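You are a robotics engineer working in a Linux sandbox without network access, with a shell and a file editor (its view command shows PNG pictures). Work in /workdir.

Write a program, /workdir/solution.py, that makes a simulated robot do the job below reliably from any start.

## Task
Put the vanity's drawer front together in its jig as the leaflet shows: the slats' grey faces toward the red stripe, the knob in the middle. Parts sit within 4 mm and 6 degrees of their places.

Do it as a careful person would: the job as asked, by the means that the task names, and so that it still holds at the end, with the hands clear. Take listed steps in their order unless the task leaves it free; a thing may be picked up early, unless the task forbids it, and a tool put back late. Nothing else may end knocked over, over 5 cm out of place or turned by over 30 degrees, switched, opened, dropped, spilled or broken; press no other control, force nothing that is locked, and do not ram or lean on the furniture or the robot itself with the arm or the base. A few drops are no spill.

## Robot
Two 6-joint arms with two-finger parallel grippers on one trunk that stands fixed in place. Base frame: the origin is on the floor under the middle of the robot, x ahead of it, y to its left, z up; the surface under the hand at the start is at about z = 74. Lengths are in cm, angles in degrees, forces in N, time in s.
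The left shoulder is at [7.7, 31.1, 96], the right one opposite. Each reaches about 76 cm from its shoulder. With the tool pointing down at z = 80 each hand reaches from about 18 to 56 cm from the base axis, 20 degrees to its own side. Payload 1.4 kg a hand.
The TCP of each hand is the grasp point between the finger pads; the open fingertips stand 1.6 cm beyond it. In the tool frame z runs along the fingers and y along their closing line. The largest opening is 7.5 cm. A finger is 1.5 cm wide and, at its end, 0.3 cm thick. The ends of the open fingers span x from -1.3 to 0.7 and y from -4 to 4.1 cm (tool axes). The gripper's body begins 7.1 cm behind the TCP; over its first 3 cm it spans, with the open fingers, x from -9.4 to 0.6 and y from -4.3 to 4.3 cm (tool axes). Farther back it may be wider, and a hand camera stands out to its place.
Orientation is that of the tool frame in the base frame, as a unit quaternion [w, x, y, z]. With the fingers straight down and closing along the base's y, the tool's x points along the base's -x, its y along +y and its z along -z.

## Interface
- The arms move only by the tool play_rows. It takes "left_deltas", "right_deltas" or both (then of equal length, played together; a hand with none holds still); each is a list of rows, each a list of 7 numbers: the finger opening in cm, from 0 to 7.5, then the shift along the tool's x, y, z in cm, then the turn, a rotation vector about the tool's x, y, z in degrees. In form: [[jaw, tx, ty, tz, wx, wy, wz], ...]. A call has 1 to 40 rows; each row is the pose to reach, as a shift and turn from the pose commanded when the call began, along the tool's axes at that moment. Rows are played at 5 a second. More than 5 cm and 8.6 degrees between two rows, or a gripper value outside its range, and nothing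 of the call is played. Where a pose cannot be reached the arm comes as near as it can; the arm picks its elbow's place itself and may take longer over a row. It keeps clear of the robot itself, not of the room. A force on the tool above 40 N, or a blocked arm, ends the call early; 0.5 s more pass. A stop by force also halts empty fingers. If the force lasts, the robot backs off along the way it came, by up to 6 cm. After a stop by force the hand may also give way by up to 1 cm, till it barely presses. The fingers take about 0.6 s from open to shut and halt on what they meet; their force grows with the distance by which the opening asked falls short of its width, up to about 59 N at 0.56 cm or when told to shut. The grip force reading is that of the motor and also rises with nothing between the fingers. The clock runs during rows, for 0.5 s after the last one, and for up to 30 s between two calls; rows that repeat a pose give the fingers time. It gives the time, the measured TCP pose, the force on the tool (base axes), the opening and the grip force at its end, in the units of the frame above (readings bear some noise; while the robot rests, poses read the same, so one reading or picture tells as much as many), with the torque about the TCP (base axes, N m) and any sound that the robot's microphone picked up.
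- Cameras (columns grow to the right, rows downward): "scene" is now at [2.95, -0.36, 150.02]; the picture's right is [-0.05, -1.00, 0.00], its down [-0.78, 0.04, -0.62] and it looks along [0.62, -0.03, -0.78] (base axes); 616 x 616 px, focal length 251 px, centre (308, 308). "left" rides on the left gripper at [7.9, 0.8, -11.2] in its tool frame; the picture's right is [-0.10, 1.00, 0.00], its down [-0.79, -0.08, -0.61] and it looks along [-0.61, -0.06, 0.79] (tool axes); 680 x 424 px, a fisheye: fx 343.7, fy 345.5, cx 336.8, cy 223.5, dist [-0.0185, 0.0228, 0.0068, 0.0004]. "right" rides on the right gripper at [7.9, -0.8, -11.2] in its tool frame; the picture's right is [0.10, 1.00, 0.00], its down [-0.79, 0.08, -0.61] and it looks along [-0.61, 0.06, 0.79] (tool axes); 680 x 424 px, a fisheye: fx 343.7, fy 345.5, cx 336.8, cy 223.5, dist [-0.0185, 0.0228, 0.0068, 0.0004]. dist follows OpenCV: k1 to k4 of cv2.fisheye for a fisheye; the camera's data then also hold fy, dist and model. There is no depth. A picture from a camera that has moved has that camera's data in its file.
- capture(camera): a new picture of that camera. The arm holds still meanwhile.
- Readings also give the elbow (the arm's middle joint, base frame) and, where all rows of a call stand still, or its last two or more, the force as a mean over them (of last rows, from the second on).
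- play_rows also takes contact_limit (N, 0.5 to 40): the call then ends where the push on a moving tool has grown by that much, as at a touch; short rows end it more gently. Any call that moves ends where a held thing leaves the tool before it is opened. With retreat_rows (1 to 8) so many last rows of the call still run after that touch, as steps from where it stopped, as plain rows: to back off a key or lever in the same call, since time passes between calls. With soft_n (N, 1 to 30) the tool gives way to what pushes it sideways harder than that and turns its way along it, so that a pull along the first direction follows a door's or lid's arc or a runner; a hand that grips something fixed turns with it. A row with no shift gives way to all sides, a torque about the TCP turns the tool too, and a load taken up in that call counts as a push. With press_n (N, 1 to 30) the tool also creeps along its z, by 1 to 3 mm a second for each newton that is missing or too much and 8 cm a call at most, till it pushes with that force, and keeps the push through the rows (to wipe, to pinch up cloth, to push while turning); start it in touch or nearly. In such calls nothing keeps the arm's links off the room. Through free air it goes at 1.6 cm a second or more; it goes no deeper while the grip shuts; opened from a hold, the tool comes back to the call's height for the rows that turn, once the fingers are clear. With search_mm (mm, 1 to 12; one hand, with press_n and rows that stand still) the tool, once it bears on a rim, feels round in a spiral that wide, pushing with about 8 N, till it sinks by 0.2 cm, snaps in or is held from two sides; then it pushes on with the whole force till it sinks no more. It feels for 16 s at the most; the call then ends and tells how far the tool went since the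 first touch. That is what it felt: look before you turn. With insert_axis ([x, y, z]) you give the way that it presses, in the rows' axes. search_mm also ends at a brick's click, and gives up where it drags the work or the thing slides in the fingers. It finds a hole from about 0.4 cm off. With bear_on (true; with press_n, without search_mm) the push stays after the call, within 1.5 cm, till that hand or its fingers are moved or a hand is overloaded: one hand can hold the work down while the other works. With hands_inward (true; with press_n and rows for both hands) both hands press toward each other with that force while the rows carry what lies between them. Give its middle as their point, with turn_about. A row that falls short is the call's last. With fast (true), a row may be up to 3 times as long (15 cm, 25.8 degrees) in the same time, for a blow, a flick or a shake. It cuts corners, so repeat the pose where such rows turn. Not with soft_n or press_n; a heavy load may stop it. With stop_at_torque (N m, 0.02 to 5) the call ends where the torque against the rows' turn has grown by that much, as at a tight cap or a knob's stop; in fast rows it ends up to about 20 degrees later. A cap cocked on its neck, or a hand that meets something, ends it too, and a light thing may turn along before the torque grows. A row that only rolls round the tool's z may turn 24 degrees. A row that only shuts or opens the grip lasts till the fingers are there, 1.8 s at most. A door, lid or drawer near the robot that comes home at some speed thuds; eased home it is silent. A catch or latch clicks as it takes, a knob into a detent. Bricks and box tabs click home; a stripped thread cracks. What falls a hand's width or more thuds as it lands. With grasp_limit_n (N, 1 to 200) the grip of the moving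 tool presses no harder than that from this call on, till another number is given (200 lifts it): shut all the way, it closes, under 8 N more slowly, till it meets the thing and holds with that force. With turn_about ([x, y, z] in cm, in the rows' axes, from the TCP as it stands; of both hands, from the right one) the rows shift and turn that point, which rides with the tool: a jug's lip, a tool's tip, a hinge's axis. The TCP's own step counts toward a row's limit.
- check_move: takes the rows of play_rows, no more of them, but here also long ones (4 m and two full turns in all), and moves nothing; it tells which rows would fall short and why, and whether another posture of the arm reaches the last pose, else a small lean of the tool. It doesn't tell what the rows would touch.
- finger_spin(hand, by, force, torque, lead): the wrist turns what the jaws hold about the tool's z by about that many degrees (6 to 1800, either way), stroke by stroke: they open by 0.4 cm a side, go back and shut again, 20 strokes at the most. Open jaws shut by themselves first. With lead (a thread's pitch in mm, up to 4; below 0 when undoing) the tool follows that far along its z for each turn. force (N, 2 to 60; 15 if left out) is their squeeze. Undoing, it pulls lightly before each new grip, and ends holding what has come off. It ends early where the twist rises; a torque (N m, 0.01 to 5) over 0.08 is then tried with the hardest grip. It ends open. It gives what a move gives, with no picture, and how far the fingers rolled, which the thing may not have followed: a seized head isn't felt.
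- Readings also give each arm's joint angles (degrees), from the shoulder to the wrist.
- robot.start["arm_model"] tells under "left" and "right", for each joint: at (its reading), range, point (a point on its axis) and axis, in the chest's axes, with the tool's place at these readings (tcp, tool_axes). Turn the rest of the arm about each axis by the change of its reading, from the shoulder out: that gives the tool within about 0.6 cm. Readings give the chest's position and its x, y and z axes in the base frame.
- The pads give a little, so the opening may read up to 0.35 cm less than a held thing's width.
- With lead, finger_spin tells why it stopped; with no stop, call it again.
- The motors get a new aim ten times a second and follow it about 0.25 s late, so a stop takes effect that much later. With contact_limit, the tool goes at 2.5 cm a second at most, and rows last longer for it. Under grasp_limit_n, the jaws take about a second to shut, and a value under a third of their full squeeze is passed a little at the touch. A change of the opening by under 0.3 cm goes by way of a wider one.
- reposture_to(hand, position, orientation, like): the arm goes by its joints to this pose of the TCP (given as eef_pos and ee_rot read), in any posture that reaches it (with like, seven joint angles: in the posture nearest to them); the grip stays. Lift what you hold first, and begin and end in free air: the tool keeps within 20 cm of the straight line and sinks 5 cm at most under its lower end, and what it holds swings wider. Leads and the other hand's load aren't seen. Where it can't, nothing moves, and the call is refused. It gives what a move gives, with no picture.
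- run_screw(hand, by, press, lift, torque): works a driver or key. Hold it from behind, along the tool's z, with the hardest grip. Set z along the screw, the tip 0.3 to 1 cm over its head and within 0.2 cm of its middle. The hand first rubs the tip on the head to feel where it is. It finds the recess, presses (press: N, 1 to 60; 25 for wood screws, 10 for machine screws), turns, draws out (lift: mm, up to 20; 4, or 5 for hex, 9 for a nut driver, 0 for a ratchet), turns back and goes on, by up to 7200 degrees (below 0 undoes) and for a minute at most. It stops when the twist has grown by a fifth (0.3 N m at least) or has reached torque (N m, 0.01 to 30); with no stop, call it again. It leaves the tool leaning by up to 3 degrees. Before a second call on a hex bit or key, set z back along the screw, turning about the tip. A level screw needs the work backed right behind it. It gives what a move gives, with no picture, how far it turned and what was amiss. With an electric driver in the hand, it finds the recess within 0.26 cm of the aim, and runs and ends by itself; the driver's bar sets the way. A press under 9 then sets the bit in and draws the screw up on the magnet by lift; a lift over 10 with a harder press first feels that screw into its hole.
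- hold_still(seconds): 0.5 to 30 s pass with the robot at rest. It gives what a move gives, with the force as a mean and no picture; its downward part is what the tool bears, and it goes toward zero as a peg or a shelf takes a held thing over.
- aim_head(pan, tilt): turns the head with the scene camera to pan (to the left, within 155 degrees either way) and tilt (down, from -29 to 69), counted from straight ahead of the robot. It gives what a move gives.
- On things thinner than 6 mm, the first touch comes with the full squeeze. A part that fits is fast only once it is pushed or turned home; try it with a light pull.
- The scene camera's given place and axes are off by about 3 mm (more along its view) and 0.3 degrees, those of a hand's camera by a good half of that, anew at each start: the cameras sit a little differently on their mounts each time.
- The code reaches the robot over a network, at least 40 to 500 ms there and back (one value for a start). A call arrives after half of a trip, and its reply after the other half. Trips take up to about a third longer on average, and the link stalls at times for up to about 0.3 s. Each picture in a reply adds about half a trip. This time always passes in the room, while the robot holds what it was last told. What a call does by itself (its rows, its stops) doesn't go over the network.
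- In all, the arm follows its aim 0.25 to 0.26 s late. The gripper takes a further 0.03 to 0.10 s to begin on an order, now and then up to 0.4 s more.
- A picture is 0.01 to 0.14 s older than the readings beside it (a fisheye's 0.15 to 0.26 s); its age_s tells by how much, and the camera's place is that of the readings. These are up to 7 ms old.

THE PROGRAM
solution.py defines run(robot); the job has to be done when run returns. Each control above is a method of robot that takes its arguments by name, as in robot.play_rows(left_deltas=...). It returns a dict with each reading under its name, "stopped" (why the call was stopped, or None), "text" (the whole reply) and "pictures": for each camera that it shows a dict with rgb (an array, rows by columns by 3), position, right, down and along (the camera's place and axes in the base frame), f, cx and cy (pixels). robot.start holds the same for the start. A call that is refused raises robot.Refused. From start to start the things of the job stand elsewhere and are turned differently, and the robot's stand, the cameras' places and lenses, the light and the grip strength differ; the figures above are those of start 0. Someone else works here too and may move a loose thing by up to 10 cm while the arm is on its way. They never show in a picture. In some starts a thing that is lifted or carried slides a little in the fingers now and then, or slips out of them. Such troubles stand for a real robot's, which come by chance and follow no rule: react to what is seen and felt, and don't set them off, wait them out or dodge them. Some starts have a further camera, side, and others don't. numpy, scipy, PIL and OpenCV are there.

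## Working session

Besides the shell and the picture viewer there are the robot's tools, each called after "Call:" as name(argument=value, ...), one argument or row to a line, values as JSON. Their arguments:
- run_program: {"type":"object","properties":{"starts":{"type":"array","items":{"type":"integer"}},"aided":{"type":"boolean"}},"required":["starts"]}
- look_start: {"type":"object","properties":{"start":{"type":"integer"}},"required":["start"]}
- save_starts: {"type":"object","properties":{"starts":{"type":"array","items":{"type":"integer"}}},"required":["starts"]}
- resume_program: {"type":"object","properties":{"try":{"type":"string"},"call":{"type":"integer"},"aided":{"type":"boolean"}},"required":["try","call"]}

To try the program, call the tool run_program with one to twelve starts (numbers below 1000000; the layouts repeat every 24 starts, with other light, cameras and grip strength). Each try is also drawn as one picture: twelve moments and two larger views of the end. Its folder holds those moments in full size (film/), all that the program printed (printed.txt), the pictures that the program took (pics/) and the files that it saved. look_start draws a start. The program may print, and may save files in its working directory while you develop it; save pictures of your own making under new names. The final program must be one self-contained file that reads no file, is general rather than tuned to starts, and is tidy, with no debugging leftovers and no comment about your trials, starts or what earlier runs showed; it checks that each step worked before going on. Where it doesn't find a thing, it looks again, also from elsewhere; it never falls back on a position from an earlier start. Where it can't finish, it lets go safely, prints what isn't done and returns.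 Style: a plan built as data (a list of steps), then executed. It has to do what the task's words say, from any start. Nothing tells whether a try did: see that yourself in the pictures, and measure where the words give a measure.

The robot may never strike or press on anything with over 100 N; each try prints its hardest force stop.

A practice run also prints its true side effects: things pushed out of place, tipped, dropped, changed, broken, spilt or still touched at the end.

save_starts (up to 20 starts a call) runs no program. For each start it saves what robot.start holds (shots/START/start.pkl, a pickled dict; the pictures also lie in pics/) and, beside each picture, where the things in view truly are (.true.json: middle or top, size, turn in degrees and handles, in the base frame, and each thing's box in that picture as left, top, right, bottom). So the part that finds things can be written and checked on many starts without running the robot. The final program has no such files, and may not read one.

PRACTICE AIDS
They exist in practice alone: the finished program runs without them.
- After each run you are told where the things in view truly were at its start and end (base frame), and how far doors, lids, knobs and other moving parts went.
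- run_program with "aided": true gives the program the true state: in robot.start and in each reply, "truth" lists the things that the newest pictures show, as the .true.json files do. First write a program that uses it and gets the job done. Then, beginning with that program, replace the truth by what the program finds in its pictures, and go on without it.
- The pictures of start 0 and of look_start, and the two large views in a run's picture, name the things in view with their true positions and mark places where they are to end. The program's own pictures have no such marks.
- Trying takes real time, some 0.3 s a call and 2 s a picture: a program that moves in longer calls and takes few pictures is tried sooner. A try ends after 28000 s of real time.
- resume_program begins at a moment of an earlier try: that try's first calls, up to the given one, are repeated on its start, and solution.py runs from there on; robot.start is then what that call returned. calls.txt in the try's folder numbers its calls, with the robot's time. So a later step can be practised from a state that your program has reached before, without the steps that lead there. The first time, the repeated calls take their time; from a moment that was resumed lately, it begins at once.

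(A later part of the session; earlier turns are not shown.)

```bash
cd /workdir; cat dev/p7_job.py; cat dev/build.py dev/x_log.py
```

```text
# ---------------------------------------------------------------- the job

SEAT = GROOVE_FLOOR + HEIGHT / 2
DEPTH = RAIL_TOP - GROOVE_FLOOR
CAP = GROOVE_FLOOR + HEIGHT - DEPTH + RAIL_HEIGHT / 2
TRIES = 10


def place_of(step):
    """Where the part belongs, in the jig's axes."""
    return pose((0, step.y, CAP if step.part == "top rail" else SEAT))


def home_of(step):
    """Where the part is let go: at its place, a plain slat leaning on its inner foot toward the middle."""
    if step.part != "slat":
        return place_of(step)
    foot = pose((0, -np.sign(step.y) * SLAT_WIDTH / 2, -HEIGHT / 2))
    return place_of(step) @ foot @ pose(turn=(7 * np.sign(step.y), 0, 0)) @ inv(foot)


def above(step):
    """Where the part begins to go in."""
    return shifted(home_of(step), (1.2 + (HEIGHT if step.part == "knob slat" else DEPTH)) * UP)


class Job(Bench):
    def __init__(self, robot):
        super().__init__(robot)
        self.origin = None  # where the held part was picked up, till it changes hands
        self.fell_at = None  # about where a lost part came down
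        self.setbacks = 0  # troubles since the held part was gripped

    def holder(self):
        return next((arm for arm in self.arms.values() if arm.held), None)

    def holds_for(self, arm, step):
        return proper_holds(arm, step.part, self.jig.world @ above(step))

    # ------------------------------------------------------------ picking

    def ranked_holds(self, arm, part, step, least_room):
        """The proper holds within reach; those that leave more room come first."""
        rooms = [(min(self.room(part, hold), 0.8), hold) for hold in self.holds_for(arm, step)
                 if arm.reaches(part.world @ hold.hand, shifted(part.world @ hold.hand, 4 * UP))]
        return [hold for room, hold in sorted(rooms, key=lambda pair: -pair[0]) if room > least_room]

    def pick_from_strip(self, step):
        own = self.arms[step.hand]
        for arm in (own, self.other(own)):
            parts = [part for part in self.inspect_strip(arm) if part.name == step.part]
            for part in sorted(parts, key=lambda part: np.linalg.norm((self.in_jig(part) - place_of(step))[:2, 3])):
                for hold in self.ranked_holds(arm, part, step, -1):
                    arm.opening = hold.width + hold.spare
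                    arm.go(part.world @ shifted(hold.hand, (-3.5, 0, 8.5 - hold.hand[2, 3])), settle=True)
                    return self.lift(arm, part, hold, {part.parent: ON_TABLE * 0.3, part: IN_SLOT * (1, 0.3, 1, 1, 1, 1)})
        if not self.pick_fallen(step, self.strips[step.hand].world[:3, 3]):
            raise Trouble(f"no {step.part} was found, in the strips or on the table")

    def pick_rail(self, step):
        spot = self.rail.world[:3, 3]
        if self.rail in self.loose and self.inspect(self.arms[self.side_of(spot)], self.rail, tool_pose((-5, 0, 13), 0, 15)):
            self.pick_up(step, self.rail, ON_TABLE * 0.2)
        elif not self.pick_fallen(step, spot if self.fell_at is None else self.fell_at):
            raise Trouble("the top rail was not found")

    def pick_fallen(self, step, near):
        """Seeks the step's part on the table and takes it, unless it has fallen right into its place; tells if found."""
        self.loose = [part for part in self.loose if part.parent or part.name != step.part]
        part = Thing(SHAPES[step.part], name=step.part)
        if not self.find_fallen(part, near):
            return False
        self.fell_at = part.world[:3, 3]
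        if any(np.abs(twist(inv(place_of(step)) @ self.in_jig(part) @ turn) / (0.3, 1, 0.4, 9, 6, 6)).max() < 1
               for turn in GRIPS[step.part].turns):
            self.placed[step], self.fell_at = Thing(part.shape, place_of(step), self.jig, part.name), None
        else:
            self.loose.append(part)
            self.pick_up(step, part, ANYHOW * 0.4)
        return True

    def ways_to_take(self, step, part):
        """Arms and holds for a part on the table: proper ones, rough ones that leave room for a proper one, the rest."""
        arms = sorted(self.arms.values(), key=lambda arm: -arm.sign * part.world[1, 3])
        yield from ((arm, hold) for arm in arms for hold in self.ranked_holds(arm, part, step, -0.1))
        holds = [hold for hold in rough_holds(part.shape) if (part.world @ hold.hand)[2, 2] < -0.6]
        rough = [(arm, hold) for hold in holds if self.room(part, hold) > -0.1 for arm in arms
                 if arm.reaches(part.world @ hold.hand, drawn_back(part.world @ hold.hand, 5))]
        yield from ((arm, hold) for arm, hold in rough[:40] if leaves_room(hold, self.holds_for(self.other(arm), step)[::3]))
        yield from rough

    def pick_up(self, step, part, spread):
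        for arm, hold in self.ways_to_take(step, part):
            hand = part.world @ hold.hand
            near = arm.within_reach(drawn_back(hand, 7), hand[:3, 2])
            if arm.reaches(near, *self.over_all(arm, near, hand)):
                self.rest(self.other(arm))
                arm.opening = hold.width + hold.spare
                self.rise(arm, near, settle=True)
                return self.lift(arm, part, hold, {part: spread})
        self.drag_clear(part)
        raise Trouble(f"no hand could get at the {part.name}")

    def drag_clear(self, part):
        """Drags a lying part into the open, with the tips of the closed fingers on its middle."""
        def openness(way):
            rooms = [min(thing.clearance(skin + share * way) for thing in self.things() if thing is not part)
                     for share in (0.2, 0.5, 1)]
            return np.minimum(rooms, 3).sum() - 0.2 * abs(middle[0] + way[0] - self.jig.world[0, 3] + 12)

        middle, skin = part.world[:3, 3], apply(part.world, part.shape.skin(300)[0])
        way = max((rot((0, 0, heading)) @ (5, 0, 0) for heading in range(0, 360, 20)), key=openness)
        top = middle + UP * (9 - part.shape.cast(9 * part.world[2, :3], -part.world[2:3, :3])[0][0])
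        arms = sorted(self.arms.values(), key=lambda arm: -arm.sign * middle[1])
        for pitch, heading, arm in itertools.product((10, 25, 40), sorted(range(-120, 121, 20), key=abs), arms):
            hand = drawn_back(tool_pose(top, heading, pitch), 1.6)
            path = [shifted(hand, by) for by in (3 * UP, -UP, way - UP, way + 3 * UP)]
            if arm.reaches(*path) and self.room(part, Hold(inv(part.world) @ hand, 0, 0, None)) > 0.2:
                self.rest(self.other(arm))
                arm.opening = 0
                self.rise(arm, path[0], settle=True)
                return arm.ease(*path[1:], speed=0.5)

    def take(self, arm, part, hold, free, away):
        """From near a part: looks, comes in from this direction, looks again and closes the fingers on it."""
        def at(distance):
            return shifted(part.world @ hold.hand, distance * away)

        def support(wide):
            return self.look([arm], part, free, [self.view(arm.side, [arm.side])], wide)[part]

        undisturbed = self.fell_at is None and not self.holder()
        if support(part.parent not in self.strips.values()) < SEEN and undisturbed:
            raise Trouble(f"the {part.name} is no longer where it was seen")
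        arm.go(at(3.8), at(0.7 if hold.turn is None else 0), speed=1.5, settle=True)
        support(False)
        if hold.turn is None:
            arm.ease(at(-0.3))
        elif np.linalg.norm((at(0) - arm.tool.world)[:3, 3]) > 0.25:
            arm.go(at(0), speed=1.0, settle=True)
        arm.grip(0)
        if abs(arm.read("width") - hold.width + 0.1) > 0.4:
            raise Trouble(f"the fingers closed to {arm.read('width')} cm, not on the {part.name}")
        part.attach(arm.tool)
        part.local[1, 3] -= (part.local @ hold.hand)[1, 3]
        part.attach(arm.camera)
        if hold.turn is not None:
            part.local, hold = part.local @ hold.turn, hold._replace(hand=inv(hold.turn) @ hold.hand)
        arm.held, arm.hold, self.setbacks = part, hold, 0

    def lift(self, arm, part, hold, free):
        self.take(arm, part, hold, free, -(part.world @ hold.hand)[:3, 2] if hold.turn is None else UP)
        self.loose.remove(part)
        self.origin, self.fell_at = part.world, None
        arm.ease(shifted(arm.tool.world, 3 * UP), speed=0.6)

    def has_swung(self, arm, watcher):
        """Tells if a hand's camera shows that a held part has swung about the fingertips, or is the other way up."""
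        part, before, tips = arm.held, arm.held.local, inv(arm.camera.local) @ pose((0, 0, 1.2))
        starts = [tips @ pose(turn=(0, swing, 0)) @ inv(tips) @ before for swing in range(-75, 76, 15)]
        guesses = [(start, ANYHOW, WIDE, 10 * (start is before)) for start in [before, before @ END_OVER_END, *starts]]
        support = best_fit([self.view(watcher.side, [watcher.side])], self.things(), part, guesses)
        if support > SEEN and np.linalg.norm(rotvec(inv(before) @ part.local)) > 10:
            return True
        part.local = before
        return False

    def hand_over(self, step):
        """Passes a roughly held part to the other hand: for a proper hold, or else for one that leaves room for that."""
        giver = self.holder()
        taker, part = self.other(giver), giver.held
        self.rest(taker)
        wanted = self.holds_for(giver, step)[::3]
        halfway = (hold for hold in rough_holds(part.shape)[:200] if leaves_room(hold, wanted))
        hold, place = meeting(giver, taker, itertools.chain(self.holds_for(taker, step), halfway))
        self.rise(giver, giver.hand_for(place), settle=True)
        if self.has_swung(giver, giver):
            return
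        taker.opening = hold.width + hold.spare
        hand = part.world @ hold.hand
        taker.go(taker.within_reach(drawn_back(hand, 16), hand[:3, 2]), drawn_back(hand, 7), settle=True)
        try:
            if self.has_swung(giver, taker):
                return
            self.take(taker, part, hold, {part: ANYHOW}, -hand[:3, 2])
            giver.held = self.origin = None
        finally:
            empty = taker if giver.held else giver
            empty.grip(empty.read("width") + SPARE)
            empty.go(empty.within_reach(drawn_back(empty.aimed(), 8), empty.aimed()[:3, 2]), speed=1.5)
            self.rest(empty)

    # ------------------------------------------------------------ placing

    def hand_for(self, arm, place):
        """The hand's pose that brings the held part to this place in the jig's axes."""
        return arm.hand_for(self.jig.world @ place)

    def refit_held(self, arm, views, scale=1.0):
        """Measures the held part: it sits nearly as before, unless the views clearly say that it has slid."""
        part, before, grip = arm.held, arm.held.local, GRIPS[arm.held.name]
        guesses = [(before, np.multiply(grip.play, scale), NARROW, 4)]
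        guesses += [(before @ pose((0, 0, share * grip.slide[2])), grip.slide, WIDE, 0) for share in (0, -0.6, 0.6, -1.3, 1.3)]
        if best_fit(views, self.things(), part, guesses, before) < 0.45:
            part.local = before
            raise Trouble(f"the held {part.name} could not be measured")

    def watch_held(self, arm, scale=1.0):
        """Measures the held part against the jig with the cameras of both hands."""
        views = [self.view(side) for side in SIDES]
        if self.look(self.arms.values(), self.jig, views=views)[self.jig] < SEEN:
            raise Trouble("the jig could not be made out")
        self.refit_held(arm, views, scale)

    def approach(self, arm, step, vantage=(-11, 16, 25, -55, 40)):
        """Carries the part to just before its place, and brings the other hand's camera to watch."""
        watcher, (x, y, z, heading, pitch) = self.other(arm), vantage
        self.rest(watcher)
        goal = self.hand_for(arm, shifted(above(step), (-2.5, 0, 1.5)))
        if (arm.aimed()[:3, :3].T @ goal[:3, :3]).trace() < 0:
            self.rise(arm, arm.within_reach(tool_pose((*arm.aimed()[:2, 3], CARRY_Z + HEIGHT), 0, 20)))
        self.rise(arm, goal, settle=True)
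        post = self.jig.world @ tool_pose((x, step.y + y * watcher.sign, z), heading * watcher.sign, pitch)
        watcher.opening = FULLY_OPEN
        self.rise(watcher, watcher.within_reach(post), settle=True)
        self.watch_held(arm)
        if step.part != "knob slat":
            arm.centre_camera()

    def line_up(self, arm, place, hemmed_in):
        for _ in range(4):
            if hemmed_in:
                arm.ease(self.hand_for(arm, place), speed=0.5)
            else:
                arm.go(self.hand_for(arm, place), speed=1.5, settle=True)
            self.watch_held(arm, 0.6)
            error = twist(inv(place) @ self.in_jig(arm.held))
            if np.abs(error / (0.25, 0.2, 0.4, 1.2, 1.2, 1.2)).max() < (1.5 if hemmed_in else 1):
                return
        raise Trouble(f"the {arm.held.name} could not be lined up")

    def enter(self, arm, place, depth, across, hemmed_in=False):
        """Brings the held part over its place and feels it in past the rim, which it meets this far above the place."""
        def at(height, aside=0):
            return self.hand_for(arm, shifted(place, (depth + height) * UP + np.multiply(aside, across)))

        sway = 0.12 * self.jig.world[:3, :3] @ across
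        for asides in ((0,), (0, -0.25, 0.25), (0, -0.45, 0.45)):
            self.line_up(arm, shifted(place, (depth + 0.7) * UP), hemmed_in)
            for aside in asides:
                arm.ease(at(0.4, aside), at(-1.1, aside), speed=0.2, sway=sway)
                for push in (1.4, 2.0, None):
                    sunk = place[2, 3] + depth - self.in_jig(arm.held)[2, 3]
                    if sunk > 0.65:
                        return
                    if push and (push < 2 or sunk > 0.2):
                        arm.ease(at(-push, aside), sway=1.6 * sway, wag=2.5, linger=12)
                arm.ease(at(0.7, aside), speed=0.5)
        raise Trouble(f"the {arm.held.name} did not go in")

    def seat(self, arm, home, push=0.5):
        """Presses the held part home; returns how far above that it is felt to stand."""
        arm.ease(self.hand_for(arm, shifted(home, -push * UP)), linger=2)
        if self.in_jig(arm.held)[2, 3] - home[2, 3] > 0.4:
            arm.ease(self.hand_for(arm, shifted(home, -(push + 0.5) * UP)), sway=(0.15, 0.1, 0), wag=2, linger=12)
        return self.in_jig(arm.held)[2, 3] - home[2, 3]

    def release(self, arm, step, gap):
        part, arm.held = arm.held, None
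        part.parent, part.local = self.jig, place_of(step)
        self.placed[step] = part
        arm.grip(arm.hold.width + gap)

    def put_stile(self, arm, step):
        self.approach(arm, step)
        self.enter(arm, home_of(step), DEPTH, (1, 0.4, 0))
        self.seat(arm, home_of(step))
        self.release(arm, step, 1.5)
        arm.ease(drawn_back(arm.tool.world, 3.5), speed=0.8)

    def put_slat(self, arm, step):
        """The slat leans, so that a finger has room while its foot is slid up to its neighbour; let go, it stands up."""
        home, outward = home_of(step), np.sign(step.y)
        beside = shifted(home, (0, -0.5 * outward, 0))
        self.approach(arm, step)
        self.enter(arm, beside, DEPTH, (1, 0, 0))
        lift = (0.2 + max(self.seat(arm, beside), -0.2)) * UP
        arm.ease(*[self.hand_for(arm, shifted(home, lift + (0, y * outward, 0))) for y in (-0.3, 0.45)])
        arm.ease(self.hand_for(arm, shifted(home, (0, 0.15 * outward, -0.3))), linger=2)
        self.release(arm, step, 0.5)
        arm.ease(shifted(arm.tool.world, 3.2 * (self.jig.world @ home)[:3, 2]), speed=0.6)

    def put_knob_slat(self, arm, step):
        """The slat is held by its knob and slides down between its neighbours."""
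        home = home_of(step)
        self.approach(arm, step)
        self.enter(arm, home, HEIGHT, (0, 1, 0))
        self.enter(arm, home, DEPTH, (1, 0, 0), hemmed_in=True)
        self.seat(arm, home)
        self.release(arm, step, 1.5)
        arm.ease(drawn_back(arm.tool.world, 3.5), speed=0.8)

    def put_rail(self, arm, step):
        self.approach(arm, step, (-12, 6, 20, -10, 36))
        self.enter(arm, home_of(step), DEPTH, (1.3, 0.4, 0))
        self.seat(arm, home_of(step), 0.8)
        self.release(arm, step, 2.0)
        arm.ease(shifted(arm.tool.world, 4 * UP), speed=0.8)

    # ------------------------------------------------------------ checking and mending

    def measure(self, arm, step):
        """Looks at the jig from the front: all its parts must be there. Returns the offset of this step's part."""
        part, hemmed_in = self.placed[step], step.part == "knob slat"
        arm.opening = FULLY_OPEN
        self.rest(self.other(arm))
        for x, z, pitch in ((-9, 22, 28), (-12, 19, 38), (-6, 24, 16)):
            self.rise(arm, arm.within_reach(self.jig.world @ tool_pose((x, step.y / 2, z), 0, pitch)))
            part.local, view = place_of(step), self.view(arm.side)
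            support = self.look([arm], self.jig, {part: IN_GROOVE * (1, 0.1, 1, 0.1, 1, 1) if hemmed_in else IN_GROOVE}, [view])
            missing = [each for each in self.placed.values() if covered(view, self.things(), each) < 0.8]
            if not missing and support[self.jig] > SEEN and (hemmed_in or support[part] > SEEN):
                return twist(inv(place_of(step)) @ part.local)
        if missing == [part]:
            self.fell_at = self.placed.pop(step).world[:3, 3]
        raise Trouble(f"the {(missing or [part])[-1].name} is not seen in its place")

    def nudge(self, arm, step):
        """Pushes a slat up to its outer neighbour with the tips of the closed fingers."""
        outward, edge = np.sign(step.y), self.placed[step].local[1, 3]
        hand = pose(turn=(12 * outward, 0, 0)) @ tool_pose((0, 0, 0), 0, 54)
        start, end = (self.jig.world @ shifted(hand, (-0.8, y, SEAT - 0.7))
                      for y in (edge - 2.4 * outward, step.y - 1.65 * outward))
        arm.opening = 0
        self.rise(arm, shifted(start, (-3.5, 0, 2)), settle=True)
        arm.go(start, speed=1.2, settle=True)
        arm.ease(end, linger=3)
        arm.ease(start, shifted(start, (-3.5, 0, 2)), speed=0.6)

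    def check(self, step):
        """Makes sure that all that is in the jig sits where it belongs."""
        arm = self.arms[step.hand]
        offset = self.measure(arm, step)
        for _ in range(2):
            if step.part == "slat" and -offset[1] * np.sign(step.y) > 0.13:
                self.nudge(arm, step)
                offset = self.measure(arm, step)
        if np.linalg.norm(offset[:3]) > 0.38 or np.linalg.norm(offset[3:]) > 5:
            raise Trouble(f"the {step.part} sits {np.linalg.norm(offset[:3]):.1f} cm off its place")
        self.placed[step].local = place_of(step)

    def back_off(self, arm):
        """After a trouble: the hand notes if it has lost its part, lets go of what it should not hold, and rises."""
        if arm.held:
            arm.grip(0)
            if arm.read("width") < 0.6 * arm.hold.width:
                self.fell_at, arm.held = arm.held.world[:3, 3], None
        elif arm.opening < 1:
            arm.grip(arm.read("width") + 1.5)
        for lifted in self.over_all(arm, arm.aimed()):
            arm.ease(lifted, speed=0.8)

    def put_back(self, arm):
        """Sets the held part down where it was taken from, or else in front of the jig."""
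        if self.origin is None:
            hand = self.jig.world @ tool_pose((-13, 0, 0), -arm.sign * GRIPS[arm.held.name].heading, 24)
            hand = shifted(hand, (TABLE_Z - arm.lowest(hand)) * UP)
        else:
            hand = arm.hand_for(self.origin)
        self.rise(arm, arm.within_reach(shifted(hand, 3 * UP)), settle=True)
        arm.ease(arm.within_reach(shifted(hand, -0.5 * UP)), sway=0.25 * arm.held.world[:3, 0], linger=6)
        self.fell_at, arm.held = arm.held.world[:3, 3], None
        arm.grip(arm.hold.width + 1.5)
        self.back_off(arm)

    def recover(self, step):
        """Gets ready for another try. A part that has swung needs a new hold; one that keeps failing is set down."""
        for arm in self.arms.values():
            self.back_off(arm)
        arm, self.setbacks = self.holder(), self.setbacks + 1
        if arm and self.setbacks > 2:
            self.put_back(arm)
        elif arm and self.has_swung(arm, arm):
            arm.hold = arm.hold._replace(turn=None)
        elif not arm and step not in self.placed and self.fell_at is None:
            self.rest(*self.arms.values())
            self.locate(self.view("scene"))

    # ------------------------------------------------------------ the steps

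    def attempt(self, step):
        """Carries a step on from wherever it stands."""
        for arm in self.arms.values():
            if not arm.calibrated:
                self.calibrate(arm)
                self.inspect_strip(arm)
        if step not in self.placed and not self.holder():
            if self.fell_at is None or not self.pick_fallen(step, self.fell_at):
                step.pick(self, step)
        for _ in range(5):
            if self.holder() and self.holder().hold.turn is None:
                self.hand_over(step)
        if self.holder():
            if self.holder().hold.turn is None:
                raise Trouble(f"no proper hold on the {step.part} was reached")
            step.put(self, self.holder(), step)
        self.check(step)

    def do(self, step):
        for number in range(TRIES):
            try:
                if number:
                    self.recover(step)
                return self.attempt(step)
            except Trouble as trouble:
                print(f"Try {number + 1} with the {step.part}: {trouble}")
        raise Trouble(f"the {step.part} is not in its place after {TRIES} tries")

    def clear_hands(self):
        for arm in sorted(self.arms.values(), key=lambda arm: arm.held is not None):
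            try:
                self.back_off(arm)
                if arm.held:
                    self.put_back(arm)
                self.rest(arm)
            except Trouble as trouble:
                print(f"The {arm.side} hand did not get clear: {trouble}")


# The leaflet's order; y is the part's place along the jig.
Step = namedtuple("Step", "part hand y pick put")
PLAN = [
    Step("stile", "left", 10.01, Job.pick_from_strip, Job.put_stile),
    Step("stile", "right", -10.01, Job.pick_from_strip, Job.put_stile),
    Step("slat", "right", -6.5, Job.pick_from_strip, Job.put_slat),
    Step("slat", "left", 6.5, Job.pick_from_strip, Job.put_slat),
    Step("slat", "left", 3.27, Job.pick_from_strip, Job.put_slat),
    Step("slat", "right", -3.27, Job.pick_from_strip, Job.put_slat),
    Step("knob slat", "left", 0.0, Job.pick_from_strip, Job.put_knob_slat),
    Step("top rail", "right", 0.0, Job.pick_rail, Job.put_rail),
]


def run(robot):
    job, left = Job(robot), list(PLAN)
    try:
        job.survey()
        while left:
            job.do(left[0])
            left.pop(0)
    except Trouble as trouble:
        print(f"Stopped: {trouble}. Not done:", ", ".join(step.part for step in left))
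    job.clear_hands()
import glob,sys
parts=sorted(glob.glob('dev/p[0-9]*.py'))
extra=sys.argv[1:]
src=''.join(open(f).read() for f in parts+extra)
open('solution.py','w').write(src)
compile(src,'solution.py','exec')
print(parts+extra,len(src.splitlines()))


# ---- development hooks
import pickle, time, sys, traceback
np.set_printoptions(precision=2,suppress=True,linewidth=220)
_LOG=open('log.txt','w',buffering=1);_N=[0];_JOB=[None];_T0=time.time();_QUIET=[0]
def _log(*a): print(*a,file=_LOG)
def _overlay(view,things,fitted,scale=1.5,gain=1.3):
    im=cv2.resize(np.clip(view.rgb*gain,0,255).astype(np.uint8),None,fx=scale,fy=scale,interpolation=cv2.INTER_CUBIC)
    e=Edges(view,things,fitted or things,3)
    ok=((np.abs(e.shift)<1.6)&(e.strength>.1)).any(1)
    for m,n,o in zip(e.middle,e.normal,ok):
        t=np.array([-n[1],n[0]])*(2.0 if view.dist is not None else 1)
        a=((m-t+.5)*scale-.5)*16;b=((m+t+.5)*scale-.5)*16
        cv2.line(im,tuple(int(x) for x in a),tuple(int(x) for x in b),(0,255,255) if o else (255,0,255),1,cv2.LINE_AA,4)
    if view.dist is not None: im=im[::-1,::-1]
    return np.ascontiguousarray(im[...,::-1])
def _report(tag,views,things,before,fitted,s):
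    _N[0]+=1;job=_JOB[0]
    _log(f'  fit#{_N[0]} {tag}',' '.join(f'{t.name}:{v:.2f}' for t,v in s.items() if t in fitted and v))
    for t in before:
        extra=''
        if t.shape and job and job.jig and t is not job.jig and (t.parent is job.jig or t.parent in [a.camera for a in job.arms.values()]): extra=f' in jig {twist(job.in_jig(t))}'
        elif t.shape: extra=f' at {twist(t.world)}'
        _log('     ',t.name or 'tool',twist(inv(before[t])@t.local),extra)
    for k,v in enumerate(views):
        if v.dist is not None: cv2.imwrite(f'fit_{_N[0]:03d}{"abc"[k]}.jpg',_overlay(v,things,fitted),[1,85])
_fit=fit
def fit(views,things,free,fitted,radii,priors=None):
    before={t:t.local.copy() for t in free}
    s=_fit(views,things,free,fitted,radii,priors)
    if not _QUIET[0]: _report(f'r{radii[0]}',views,things,before,fitted,s)
    return s
_best=best_fit;_EV=[]
def best_fit(views,things,thing,guesses,prior=None):
    before={thing:guesses[0][0].copy()};_QUIET[0]=1;_EV.clear()
    if DUMP: _dump('best',views,things,index=things.index(thing),guesses=[(g[0] if thing.parent is None else thing.parent.world@g[0],)+tuple(g[1:]) for g in guesses])
    try: s=_best(views,things,thing,guesses,prior)
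    finally: _QUIET[0]=0
    _report(f'best {np.round(_EV).astype(int)}',views,things,before,[thing],{thing:s})
    return s
_play=Arm.play
def _play2(self,path,**o):
    r=None;job=_JOB[0]
    try: _play(self,path,**o)
    except Trouble as t: r=t
    want=self.chain.forward(path[-1])[0]
    held=f' held {twist(job.in_jig(self.held))}' if self.held else ''
    _log(f' {self.side} {sys._getframe(1).f_code.co_name}<{sys._getframe(2).f_code.co_name} n{len(path)} t{self.reply["t"]} at {self.tool.world[:3,3]} err {self.tool.world[:3,3]-want[:3,3]} F{self.read("wrist_force")} w{self.read("width")}{held}',r or '')
    if r or 'short' in self.reply['text'] or 'sound' in self.reply['text']: _log('   TEXT',[l for l in self.reply['text'].splitlines() if not l.startswith(('left_','right_','chest','head','t:'))])
    if r: raise r
Arm.play=_play2
_view=Bench.view
def _view2(self,camera,*a):
    cap=self.robot.capture
    class R:
        def capture(s,**k):
            r=cap(**k)
            tr=r.get('truth')
            if tr:
                tr=tr if isinstance(tr,list) else tr.get('things',tr)
                _log('   truth',' | '.join(f"{t['name'].split()[0][:2]}{t['name'].split()[-1][:3]} {t['centre']} y{t['yaw']+90:.0f} t{t['tilt']}" for t in tr if 'centre' in t and t['name']!='leaflet' and (t['centre'][2]>80.5 or t['tilt']>4)))
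            return r
    robot,self.robot=self.robot,R()
    try: return _view(self,camera,*a)
    finally: self.robot=robot
Bench.view=_view2
def _wrap(name):
    f=getattr(Job,name)
    def g(self,*a,**k):
        _JOB[0]=self
        _log(f'== {name}',[x[:3] if isinstance(x,Step) else x for x in a if isinstance(x,(str,Step,float))],f'{time.time()-_T0:.0f}s')
        try: return f(self,*a,**k)
        except Trouble as t: _log('!! TROUBLE in',name,t);raise
    setattr(Job,name,g)
for _n in ('has_swung','drag_clear','recover','withdraw','survey','calibrate','do','inspect','take','release','check','enter','seat','nudge','back_off','put_back','measure','find_fallen','pick_up','hand_over','approach'):
    if hasattr(Job,_n): _wrap(_n)
_KEYS={id(v):k for k,v in SHAPES.items()}
def _key(shape): return _KEYS.get(id(shape)) or round(2*(shape.corners[-1][:,1].min()+.08),1)
_vinit=View.__init__
def _vinit2(self,picture,*a):
    _vinit(self,picture,*a); self.pic=picture
View.__init__=_vinit2
def _dump(name,views,things,**more):
    d=dict(things=[(_key(t.shape),t.world) for t in things],**more,
      views=[dict(pic={**v.pic,'rgb':cv2.imencode('.png',np.asarray(v.pic['rgb']))[1]},cam=v.camera.world,blinds=[(_key(t.shape),t.world) for t in v.blinds],earlier=cv2.imencode('.png',np.asarray(_JOB[0].overview.pic['rgb']))[1] if v.dist is None else None) for v in views])
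    pickle.dump(d,open(f'state_{_N[0]+1:03d}_{name}.pkl','wb'))
_evid=evidence
def evidence(*a):
    r=_evid(*a);_EV.append(r);return r
_cov=covered
def covered(view,things,thing):
    r=_cov(view,things,thing)
    if r<0.93: _log('      covered',thing.name,round(float(r),2))
    return r
_sf=search_fallen
def search_fallen(views,things,shape,spot,radius,apart):
    _dump('head' if len(views)==1 else 'fallen',views,things,kind=_key(shape),spot=spot,radius=radius,apart=apart)
    r=_sf(views,things,shape,spot,radius,apart)
    for p in r[:3]: _log('      likely',twist(p))
    return r
_tk=Job.take
def _tk2(self,arm,part,hold,*a):
    _log('   hold',arm.side,twist(hold.hand),hold.width,hold.spare,'proper' if hold.turn is not None else 'rough','tool z',(part.world@hold.hand)[:3,2]);return _tk(self,arm,part,hold,*a)
Job.take=_tk2
DUMP=False
```

```bash
cd /workdir; cat dev/x_drop.py; echo ------; cat dev/x_mix.py; echo -----; cat dev/rec.sh; ls runs | tail -30
```

```text
# ---- forced drops
KINDS=['slat','slat','knob slat','knob slat','top rail','stile']
_run=run
def run(robot):
    rng=np.random.default_rng(int(np.asarray(robot.start['pictures']['scene']['rgb']).sum())%100003)
    kind=KINDS[rng.integers(len(KINDS))]
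    steps=[s for s in PLAN if s.part==kind]; step=steps[rng.integers(len(steps))]
    todo=['drop']+[['drag'],['stuck']*3,['drop2']][rng.integers(3)]
    if todo[1]=='stuck' and rng.random()<.5: todo=todo[1:]+['drop']
    ways=Job.ways_to_take
    def ways2(self,step,part):
        if todo[:1]==['drag']: todo.pop(0); return iter(())
        return ways(self,step,part)
    Job.ways_to_take=ways2
    def put(self,arm,step):
        what=todo.pop(0) if todo else None
        if what in ('drop','drop2'):
            self.rest(self.other(arm))
            goal=self.hand_for(arm,shifted(above(step),(-2.5,0,1.5)))
            if what=='drop' and self.origin is not None and arm.hold.turn is not None:
                path=arm.route(self.over_all(arm,arm.aimed(),goal)+[goal],3.2)
                path=path[:max(2,int(len(path)*rng.uniform(.1,1)))]
            else:
                self.approach(arm,step); _log('RECOVERED',twist(self.in_jig(arm.held))); print('recovered',end=' ')
                self.rest(self.other(arm))
                path=arm.route([arm.within_reach(shifted(arm.aimed(),(rng.uniform(-3,3),arm.sign*rng.uniform(0,20),2)))],3.2)
            arm.play(path[:-1] or path); arm.opening=7.5; arm.play(path[-1:])
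            raise Trouble('dropped')
        if what=='stuck': raise Trouble('stuck')
        self.approach(arm,step); _log('RECOVERED',twist(self.in_jig(arm.held))); print('RECOVERED',end=' ')
        if kind in('slat','stile'): real(self,arm,step)
        else: raise SystemExit
    real=step.put
    PLAN[:]=[step._replace(put=put)]
    print(step[:3],todo,end=' ')
    Job.check=lambda self,step: None
    try: _run(robot)
    except SystemExit: pass
------


# ---- forced drops
KINDS=['slat','slat','top rail']
_run=run
def run(robot):
    rng=np.random.default_rng(int(np.asarray(robot.start['pictures']['scene']['rgb']).sum())%100003)
    kind=KINDS[rng.integers(len(KINDS))]
    steps=[s for s in PLAN if s.part==kind]; step=steps[rng.integers(len(steps))]
    todo=['drop','drag']
    def jolt(t,r):
        a=rng.uniform(0,6.3); t.local=shifted(t.local@pose(turn=(0,0,rng.uniform(-12,12))),r*np.array([np.cos(a),np.sin(a),0])); print('jolt',t.name,round(r,1),end='; ')
    sv=Job.survey
    def survey(self):
        sv(self)
        for t in (*self.strips.values(),self.rail): jolt(t,rng.uniform(5,10))
    Job.survey=survey
    ins=Job.inspect_strip; once=[1]
    def inspect_strip(self,arm):
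        r=ins(self,arm)
        if once and sys._getframe(1).f_code.co_name=='pick_from_strip': once.pop(); jolt(self.strips[arm.side],rng.uniform(2,8))
        return r
    Job.inspect_strip=inspect_strip
    pu=Job.pick_up
    def pick_up(self,step,part,spread):
        if once and part is self.rail: once.pop(); jolt(part,rng.uniform(2,8))
        return pu(self,step,part,spread)
    Job.pick_up=pick_up
    ways=Job.ways_to_take
    def ways2(self,step,part):
        if todo[:1]==['drag']: todo.pop(0); return iter(())
        return ways(self,step,part)
    Job.ways_to_take=ways2
    def put(self,arm,step):
        what=todo.pop(0) if todo else None
        if what in ('drop','drop2'):
            self.rest(self.other(arm))
            goal=self.hand_for(arm,shifted(above(step),(-2.5,0,1.5)))
            if what=='drop' and self.origin is not None and arm.hold.turn is not None:
                path=arm.route(self.over_all(arm,arm.aimed(),goal)+[goal],3.2)
                path=path[:max(2,int(len(path)*rng.uniform(.1,1)))]
            else:
                self.approach(arm,step); _log('RECOVERED',twist(self.in_jig(arm.held))); print('recovered',end=' ')
                self.rest(self.other(arm))
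                path=arm.route([arm.within_reach(shifted(arm.aimed(),(rng.uniform(-3,3),arm.sign*rng.uniform(0,20),2)))],3.2)
            arm.play(path[:-1] or path); arm.opening=7.5; arm.play(path[-1:])
            raise Trouble('dropped')
        if what=='stuck': raise Trouble('stuck')
        self.approach(arm,step); _log('RECOVERED',twist(self.in_jig(arm.held))); print('RECOVERED',end=' ')
        if kind in('slat','stile'): real(self,arm,step)
        else: raise SystemExit
    real=step.put
    PLAN[:]=[step._replace(put=put)]
    print(step[:3],todo,end=' ')
    Job.check=lambda self,step: None
    try: _run(robot)
    except SystemExit: pass
-----
# rec.sh RUNDIR [from] [lines]
awk '/== find_fallen/{f=1} f' $1/log.txt | grep -v 'back_off\|^      tool\|likely\|go<rise\|r9 jig:[0-9.]* *$' | awk '!(/truth/ && $0==last){print} /truth/{last=$0}' | cut -c1-190 | tail -n +${2:-1} | head -${3:-24}
020_start106
020_start108
020_start109
020_start110
020_start114
020_start115
020_start116
020_start117
020_start118
020_start119
021_start100
021_start101
021_start103
021_start104
021_start105
021_start107
021_start109
021_start111
021_start113
021_start117
021_start118
021_start119
022_start100
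022_start101
022_start102
022_start103
022_start104
022_start105
022_start106
022_start109
```

```bash
cd /workdir; grep -n "==\|TROUBLE" runs/022_start101/log.txt | cut -c1-170 | head -120; cat runs/022_start101/printed.txt | head -30
```

```text
1:== survey [] 0s
12:== do [('top rail', 'right', 0.0)] 9s
13:== calibrate [] 9s
26:== inspect [] 26s
48:== calibrate [] 35s
62:== inspect [] 49s
83:== inspect [] 59s
98:== pick_up [('top rail', 'right', 0.0)] 67s
101:== take [] 70s
106:!! TROUBLE in take the top rail is no longer where it was seen
107:!! TROUBLE in pick_up the top rail is no longer where it was seen
108:== recover [('top rail', 'right', 0.0)] 73s
109:== back_off [] 73s
110:== back_off [] 73s
120:== inspect [] 80s
128:== pick_up [('top rail', 'right', 0.0)] 84s
131:== take [] 87s
146:== recover [('top rail', 'right', 0.0)] 100s
147:== back_off [] 100s
148:== back_off [] 100s
150:== find_fallen [] 100s
173:== pick_up [('top rail', 'right', 0.0)] 207s
174:== drag_clear [] 207s
177:!! TROUBLE in pick_up no hand could get at the top rail
178:== recover [('top rail', 'right', 0.0)] 219s
179:== back_off [] 219s
180:== back_off [] 219s
183:== find_fallen [] 221s
205:== pick_up [('top rail', 'right', 0.0)] 322s
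209:== take [] 342s
221:!! TROUBLE in take the left arm was stopped: stopped in row 9 (left hand): the force on the tool passed its limit at 40 N (the readings are from after the stop); the 
222:!! TROUBLE in pick_up the left arm was stopped: stopped in row 9 (left hand): the force on the tool passed its limit at 40 N (the readings are from after the stop); t
223:== recover [('top rail', 'right', 0.0)] 348s
224:== back_off [] 348s
226:== back_off [] 350s
227:== find_fallen [] 350s
249:== pick_up [('top rail', 'right', 0.0)] 392s
252:== take [] 412s
265:== hand_over [('top rail', 'right', 0.0)] 420s
267:== has_swung [] 433s
272:== has_swung [] 443s
277:== take [] 445s
292:== hand_over [('top rail', 'right', 0.0)] 460s
294:== has_swung [] 474s
299:== has_swung [] 484s
304:== take [] 487s
319:== approach [('top rail', 'right', 0.0)] 508s
330:!! TROUBLE in approach the held top rail could not be measured
331:== recover [('top rail', 'right', 0.0)] 525s
332:== back_off [] 525s
333:== back_off [] 525s
335:== has_swung [] 527s
339:== hand_over [('top rail', 'right', 0.0)] 530s
342:== has_swung [] 549s
347:== has_swung [] 563s
352:== take [] 566s
367:== hand_over [('top rail', 'right', 0.0)] 585s
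369:== has_swung [] 594s
374:== has_swung [] 605s
379:== take [] 607s
394:== approach [('top rail', 'right', 0.0)] 628s
405:!! TROUBLE in approach the held top rail could not be measured
406:== recover [('top rail', 'right', 0.0)] 645s
407:== back_off [] 645s
408:== back_off [] 645s
410:== has_swung [] 647s
414:== hand_over [('top rail', 'right', 0.0)] 651s
417:== has_swung [] 677s
422:== has_swung [] 691s
427:== take [] 694s
442:== hand_over [('top rail', 'right', 0.0)] 712s
444:== has_swung [] 723s
449:== has_swung [] 735s
454:== take [] 738s
469:== approach [('top rail', 'right', 0.0)] 761s
480:!! TROUBLE in approach the held top rail could not be measured
481:== recover [('top rail', 'right', 0.0)] 776s
482:== back_off [] 776s
483:== back_off [] 776s
485:== has_swung [] 778s
489:== hand_over [('top rail', 'right', 0.0)] 781s
492:== has_swung [] 801s
497:== has_swung [] 810s
502:== take [] 813s
517:== hand_over [('top rail', 'right', 0.0)] 832s
519:== has_swung [] 845s
524:== has_swung [] 860s
529:== take [] 863s
544:== approach [('top rail', 'right', 0.0)] 890s
555:!! TROUBLE in approach the held top rail could not be measured
556:== recover [('top rail', 'right', 0.0)] 906s
557:== back_off [] 906s
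558:== back_off [] 906s
560:== has_swung [] 908s
564:== hand_over [('top rail', 'right', 0.0)] 911s
567:== has_swung [] 930s
572:== has_swung [] 940s
577:== take [] 942s
592:== hand_over [('top rail', 'right', 0.0)] 962s
594:== has_swung [] 972s
599:== has_swung [] 985s
604:== take [] 988s
619:== approach [('top rail', 'right', 0.0)] 1016s
630:!! TROUBLE in approach the held top rail could not be measured
631:== recover [('top rail', 'right', 0.0)] 1034s
632:== back_off [] 1034s
633:== back_off [] 1034s
635:== has_swung [] 1036s
639:== hand_over [('top rail', 'right', 0.0)] 1039s
642:== has_swung [] 1062s
647:== has_swung [] 1075s
654:== hand_over [('top rail', 'right', 0.0)] 1087s
656:== has_swung [] 1097s
661:== has_swung [] 1109s
666:== take [] 1112s
681:== hand_over [('top rail', 'right', 0.0)] 1137s
683:== has_swung [] 1144s
688:== has_swung [] 1156s
693:== take [] 1159s
708:== approach [('top rail', 'right', 0.0)] 1182s
('top rail', 'right', 0.0) ['drop', 'drag'] jolt strip 9.7; jolt strip 8.0; jolt top rail 8.7; jolt top rail 4.5; Try 1 with the top rail: the top rail is no longer where it was seen
Try 2 with the top rail: dropped
Try 3 with the top rail: no hand could get at the top rail
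Try 4 with the top rail: the left arm was stopped: stopped in row 9 (left hand): the force on the tool passed its limit at 40 N (the readings are from after the stop); the commanded pose is now the measured one
Try 5 with the top rail: the held top rail could not be measured
Try 6 with the top rail: the held top rail could not be measured
Try 7 with the top rail: the held top rail could not be measured
Try 8 with the top rail: the held top rail could not be measured
Try 9 with the top rail: the held top rail could not be measured
Try 10 with the top rail: the held top rail could not be measured
Stopped: the top rail is not in its place after 10 tries. Not done: top rail
```

```bash
cd /workdir; sed -n 262,366p runs/022_start101/log.txt | cut -c1-230
```

```text
 right ease<take n9 t293.0 at [ 36.94 -32.64  75.7 ] err [-0.07 -0.17  0.32] F[-0.3, 0.1, 1.8] w6.68 
 right grip<take n3 t294.4 at [ 37.05 -32.6   75.7 ] err [ 0.04 -0.13  0.32] F[0.3, -0.4, 1.8] w4.45 
 right ease<lift n11 t297.2 at [ 36.83 -32.75  78.57] err [-0.22 -0.15 -0.12] F[-0.5, -0.1, -1.3] w4.45 held [ -10.61  -21.49    3.79 -120.91   11.71  122.88] 
== hand_over [('top rail', 'right', 0.0)] 420s
 right go<rise n51 t311.3 at [ 31.69  -4.76 102.  ] err [-0.16 -0.07 -0.71] F[0.4, -0.4, -0.6] w4.45 held [-11.98   3.89  29.7  -19.88 -12.26 114.91] 
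== has_swung [] 433s
   truth grrai [35.8, -0.9, 103.8] y-62 t19
  fit#52 best [ -2  -2 -38 -31 -33 -17 -27  -2 -12 -21 -30 -59 -38] top rail:0.58
      top rail [0.12 0.01 0.07 0.29 6.17 0.48]  in jig [-12.07   3.99  29.75 -25.9   -8.02 113.95]
 left go<hand_over n48 t323.7 at [ 40.     9.53 106.26] err [-0.38  0.22  1.19] F[0.7, -0.2, -0.2] w6.74 
== has_swung [] 443s
   truth grrai [35.8, -0.9, 103.9] y-62 t19
  fit#53 best [ 26  28 -73 -64 -63 -43  15  26  16 -12 -31 -30 -32] top rail:0.98
      top rail [ 0.45 -0.1   0.05  0.43 -1.27  0.08]  in jig [-12.1    4.35  29.71 -18.35 -12.62 115.27]
   hold left [  1.2   -6.05  -0.    58.63 -83.74 -83.74] 4.5 2.2 rough tool z [ 0.1  -0.99  0.04]
== take [] 445s
   truth grrai [35.8, -0.9, 103.9] y-62 t19
  fit#54 r24 jig:0.93 top rail:0.98
      tool [ 0.01  0.09  0.27 -0.24 -0.15 -0.04] 
      top rail [ 0.22 -0.01  0.19  0.53 -0.95 -0.09]  in jig [-12.13   4.09  29.85 -18.58 -12.34 115.04]
 left go<take n17 t329.7 at [ 40.65   3.43 106.13] err [-0.26  0.17  0.7 ] F[-0.4, -0.1, -0.6] w6.74 
   truth grrai [35.8, -0.9, 103.9] y-62 t19
  fit#55 r9 jig:0.94 top rail:0.92
      tool [-0.01  0.05  0.08 -0.1  -0.11 -0.17] 
      top rail [-0.05  0.    0.04 -0.1   0.02 -0.22]  in jig [-12.13   4.05  29.9  -18.63 -12.46 114.81]
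 left ease<take n9 t332.5 at [ 41.03   2.18 105.66] err [ 0.01 -0.    0.14] F[-1.8, 1.2, 1.1] w6.74 
 left grip<take n3 t333.9 at [ 41.05   2.17 105.53] err [ 0.02 -0.02  0.01] F[0.8, 0.1, -0.5] w4.48 
 right grip<hand_over n3 t335.1 at [ 31.82  -4.71 102.82] err [-0.02 -0.02  0.12] F[0.1, 0.6, 0.3] w6.65 
 right go<hand_over n2 t336.1 at [ 31.93  -5.7  102.96] err [-0.02 -0.02  0.22] F[1.8, 0.7, -1.2] w6.65 
 right go<rise n37 t344.1 at [ 29.53 -42.06  99.18] err [ 0.53 -0.06  0.18] F[-0.3, -0.1, 0.7] w6.65 
== hand_over [('top rail', 'right', 0.0)] 460s
 left go<rise n52 t360.0 at [ 31.87  -3.64 112.09] err [-0.23 -0.36 -0.43] F[-0.8, -0.4, -1.4] w4.48 held [ -15.18    1.39   32.24   -2.36  116.72 -125.43] 
== has_swung [] 474s
   truth grrai [32.8, -3.8, 106.0] y60 t86
  fit#56 best [ 28  28 -31 -26 -22 -19   2  28 -16 -13 -31 -47 -45] top rail:0.97
      top rail [-0.11  0.16  0.14 -0.48  1.25  0.17]  in jig [ -15.03    1.26   32.1    -0.87  117.83 -125.42]
 right go<hand_over n57 t374.0 at [ 34.28 -11.32 109.16] err [0.21 0.03 0.19] F[0.2, -0.1, 0.5] w4.15 
== has_swung [] 484s
   truth grrai [32.8, -3.8, 106.1] y60 t86
  fit#57 best [ -10  -31 -103  -99  -62  -63  -43  -10  -44  -35  -70  -67  -87] top rail:0.73
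      top rail [-0.02  0.16  0.02  0.39 -0.17  0.39]  in jig [ -15.14    1.37   32.08   -2.1   116.04 -125.52]
   hold right [   0.      0.      1.   -117.56  117.56   18.62] 2.0 2.2 proper tool z [-0.09  0.92 -0.38]
== take [] 487s
   truth grrai [32.8, -3.8, 106.1] y60 t86
  fit#58 r24 jig:0.77 top rail:0.76
      tool [ 0.02 -0.04  0.02  0.06 -0.02  0.07] 
      top rail [-0.    0.19 -0.02  0.38  0.4   0.31]  in jig [ -15.16    1.4    32.05   -1.56  116.38 -125.81]
 right go<take n18 t380.1 at [ 33.53  -4.89 106.05] err [ 0.08  0.01 -0.08] F[0.7, 0.0, -0.6] w4.15 
   truth grrai [32.8, -3.8, 106.1] y60 t86
  fit#59 r9 top rail:0.57
      tool [ 0.06  0.    0.01  0.   -0.02  0.01] 
      top rail [-0.05  0.35  0.06 -0.82 -0.47  0.05]  in jig [ -15.08    1.32   31.71   -2.11  117.01 -124.74]
 right go<take n13 t383.7 at [ 33.58  -4.89 105.83] err [0.03 0.09 0.04] F[0.9, -0.6, 0.9] w4.15 
 right grip<take n3 t384.9 at [ 33.54  -4.9  105.84] err [-0.01  0.08  0.05] F[0.6, 0.8, 0.6] w1.96 
 left grip<hand_over n3 t386.1 at [ 31.96  -3.38 113.13] err [-0.14 -0.1   0.6 ] F[-0.6, 0.1, -1.0] w6.66 
 left go<hand_over n4 t387.5 at [ 28.24  -3.64 114.15] err [-0.01  0.08  0.61] F[0.8, 1.2, -0.8] w6.66 
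 left go<rise n69 t402.6 at [28.93 42.23 99.14] err [-0.06  0.23  0.14] F[1.3, -0.1, 0.1] w6.66 
== approach [('top rail', 'right', 0.0)] 508s
 right go<rise n23 t407.9 at [33.53 -5.1  99.28] err [-0.02 -0.13 -0.35] F[-2.6, -2.3, 1.0] w1.95 held [-14.88   0.2   24.36   0.95  -1.2  -90.51] 
 right go<rise n30 t414.6 at [45.87 -5.48 93.21] err [-0.12 -0.13 -0.49] F[0.3, 0.3, -0.8] w1.95 held [-2.64 -0.14 18.29 -0.58  0.65 -0.14] 
 left go<rise n24 t420.0 at [37.62 10.88 99.31] err [0.16 0.19 0.31] F[-0.3, -0.3, -0.1] w7.47 
   truth grrai [45.4, -5.2, 91.6] y179 t39
   truth grrai [45.4, -5.2, 91.6] y179 t39
  fit#60 r9 jig:0.95
      tool [ 0.   -0.1  -0.01  0.05 -0.04 -0.03] 
      tool [-0.03 -0.13  0.03  0.13  0.15  0.03] 
  fit#61 best [-70 -50 -50 -62 -60 -64] top rail:0.12
      top rail [-0.13 -0.55  0.08 12.37 -0.13 -0.03]  in jig [-2.64 -0.66 18.35 11.64  0.39 -0.29]
!! TROUBLE in approach the held top rail could not be measured
== recover [('top rail', 'right', 0.0)] 525s
== back_off [] 525s
== back_off [] 525s
 right grip<back_off n3 t423.8 at [46.13 -5.39 93.33] err [ 0.03 -0.09 -0.35] F[0.7, 0.7, 0.3] w1.95 held [-2.35 -0.06 18.41 -0.38  0.08 -0.36] 
== has_swung [] 527s
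   truth grrai [45.5, -5.1, 91.8] y180 t39
  fit#62 best [ -26  -43  -12    0    0   -7  -20  -26  -30  -74 -171  -86  -59] top rail:0.90
      top rail [-0.11 -0.04 -0.31 41.48 -0.29 -0.34]  in jig [-2.46 -0.1  18.1  41.1  -0.34 -0.72]
== hand_over [('top rail', 'right', 0.0)] 530s
 left go<rise n13 t428.9 at [29.27 42.01 98.61] err [ 0.27 -0.02 -0.38] F[-0.4, -1.2, -1.0] w7.47 
 right go<rise n83 t450.1 at [ 36.37  -7.94 106.71] err [ 0.15 -0.01 -0.63] F[0.6, -0.5, -1.5] w1.94 held [-12.15  -1.4   32.62  22.84 -69.   163.45] 
== has_swung [] 549s
   truth grrai [35.6, -5.7, 106.4] y-9 t48
  fit#63 best [ -11  -15 -111  -75  -27  -19  -11  -11  -26  -32  -38  -36 -200] top rail:0.87
      top rail [ 0.05  0.   -0.57  3.39 -1.15  0.02]  in jig [-12.32  -1.    32.25  24.63 -64.47 166.01]
 left go<hand_over n71 t467.8 at [ 29.7   -1.51 114.81] err [-0.09 -0.09  0.38] F[-0.2, -0.3, 1.3] w6.68 
== has_swung [] 563s
   truth grrai [35.6, -5.7, 106.4] y-9 t48
  fit#64 best [ 34  35 -66 -55 -53 -57  18  34 -88 -85 -77 -72 -80] top rail:0.84
      top rail [-0.11 -0.47 -0.67 -0.3  -0.74  0.8 ]  in jig [-12.14  -0.59  32.48  23.54 -69.98 164.02]
   hold left [  1.2   -6.05  -0.    58.63 -83.74 -83.74] 4.5 2.2 rough tool z [ 0.87 -0.16 -0.47]
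== take [] 566s
   truth grrai [35.6, -5.7, 106.4] y-9 t48
  fit#65 r24 jig:0.83 top rail:0.82
      tool [-0.1   0.07  0.03  0.   -0.36  0.14] 
      top rail [-0.04 -0.31 -0.6  -0.45 -0.6   0.48]  in jig [-12.21  -0.75  32.43  23.48 -69.98 163.62]
 left go<take n18 t474.5 at [ 35.16  -1.78 111.47] err [-0.02  0.06  0.13] F[0.1, -0.3, 0.2] w6.68 
   truth grrai [35.6, -5.7, 106.4] y-9 t48
  fit#66 r9 jig:0.97 top rail:0.79
      tool [-0.05 -0.01 -0.06 -0.13  0.07 -0.01] 
      top rail [ 0.04 -0.03 -0.05  0.1   0.63 -0.05]  in jig [-12.26  -0.7   32.43  22.57 -69.71 163.55]
 left ease<take n9 t477.3 at [ 36.02  -1.95 110.87] err [ 0.02 -0.01  0.02] F[-0.8, 0.5, 0.5] w6.68 
 left grip<take n3 t478.7 at [ 35.99  -1.9  110.86] err [-0.    0.04  0.01] F[0.6, 2.5, -0.8] w4.49 
 right grip<hand_over n3 t479.9 at [ 36.23  -7.95 107.57] err [ 0.01 -0.02  0.23] F[-1.4, 0.7, -1.4] w4.17 
 right go<hand_over n4 t481.3 at [ 36.46 -10.61 109.04] err [-0.24  0.12  0.77] F[-1.1, 0.7, -0.1] w4.17 
 right go<rise n51 t492.7 at [ 29.07 -41.58  99.38] err [0.07 0.42 0.38] F[0.1, 0.6, -0.2] w4.17 
```

```bash
cd /workdir; cat runs/022_start101/calls.txt | cut -c1-120 | sed -n 95,150p; cat dev/t_route.py
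```

```text
95 357.0 s play_rows
96 360.0 s play_rows
97 360.1 s capture
98 370.0 s play_rows
99 374.0 s play_rows
100 374.1 s capture
101 375.6 s capture
102 380.1 s play_rows
103 380.2 s capture
104 383.7 s play_rows
105 384.9 s play_rows
106 386.1 s play_rows
107 387.5 s play_rows
108 396.2 s play_rows
109 402.6 s play_rows
110 407.9 s play_rows
111 414.6 s play_rows
112 420.0 s play_rows
113 420.1 s capture
114 420.2 s capture
115 423.8 s play_rows
116 423.9 s capture
117 428.9 s play_rows
118 440.3 s play_rows
119 448.9 s play_rows
120 450.1 s play_rows
121 450.2 s capture
122 461.0 s play_rows
123 467.8 s play_rows
124 467.9 s capture
125 469.8 s capture
126 474.5 s play_rows
127 474.6 s capture
128 477.3 s play_rows
129 478.7 s play_rows
130 479.9 s play_rows
131 481.3 s play_rows
132 489.9 s play_rows
133 492.7 s play_rows
134 501.0 s play_rows
135 501.1 s capture
136 511.6 s play_rows
137 515.5 s play_rows
138 515.6 s capture
139 517.3 s capture
140 521.8 s play_rows
141 521.9 s capture
142 525.3 s play_rows
143 526.5 s play_rows
144 527.7 s play_rows
145 529.1 s play_rows
146 537.8 s play_rows
147 544.2 s play_rows
148 549.6 s play_rows
149 556.3 s play_rows
150 561.8 s play_rows
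__name__='x'
exec(open('/workdir/dev/t_holds.py').read())
job=make(0)
steps={s.part:s for s in PLAN}
def put(arm,place):
    arm.aim=arm.joints=arm.chain.solve(place,-2); arm.believe(arm.errors)
def gap(arm,goals,things):
    pts=hand_points(7.5)[::3]
    try: route=arm.route(goals,3.2)
    except Trouble: return np.nan
    return min(t.clearance(apply(arm.chain.forward(j)[0],pts)) for j in route for t in things)
REST=lambda arm: tool_pose((29, 42 * arm.sign, 99), 0, 20)
for kind in sys.argv[1:]:
  step=steps[kind]; shape=SHAPES[kind]; seen=set()
  for side in ('left',):
    giver=job.arms[side]; taker=job.other(giver)
    holds=job.holds_for(taker,step)
    half=shape.corners[0].max(0); thin,wide,long=np.eye(3)[np.argsort(half)]
    for hold in rough_holds(shape):
        h=hold.hand; tip=apply(h,(0,0,1.6))
        if hold.spare<2 or (tip@long<0 and kind!='top rail'): continue
        lean=round(np.degrees(np.arcsin(-h[:3,2]@long)))
        key=(hold.width,tuple(np.sign((h[:3,2]*(1-long)).round(3))),lean,h[:3,0]@long<0,tip@long<0)
        if key in seen or lean not in(10,30) or (hold.width<3 and kind!='top rail'): continue
        seen.add(key)
        giver.reply=dict(giver.reply); giver.reply[side+'_width']=hold.width
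        part=Thing(shape,giver.tool.world@inv(h),name=kind); part.attach(giver.camera); giver.held=part; giver.hold=hold
        try: hd,place=meeting(giver,taker,holds)
        except Trouble: print(kind,key[0],key[2:],'FAIL'); continue
        put(giver,place@h); put(taker,REST(taker)); hand=place@hd.hand
        far=taker.within_reach(drawn_back(hand,16),hand[:3,2])
        a=gap(taker,[far],[part]),gap(taker,[far],[giver.hand()])
        put(taker,hand); fixed=part.fixed()
        put(giver,giver.within_reach(drawn_back(giver.aimed(),8),giver.aimed()[:3,2]))
        b=gap(giver,[REST(giver)],[fixed]),gap(giver,[REST(giver)],[taker.hand()])
        print(kind,key[0],key[2:],'in',np.round(a,1),'out',np.round(b,1),'moved back',round(np.linalg.norm((giver.aimed()-place@h)[:3,3]),1),flush=True)
```

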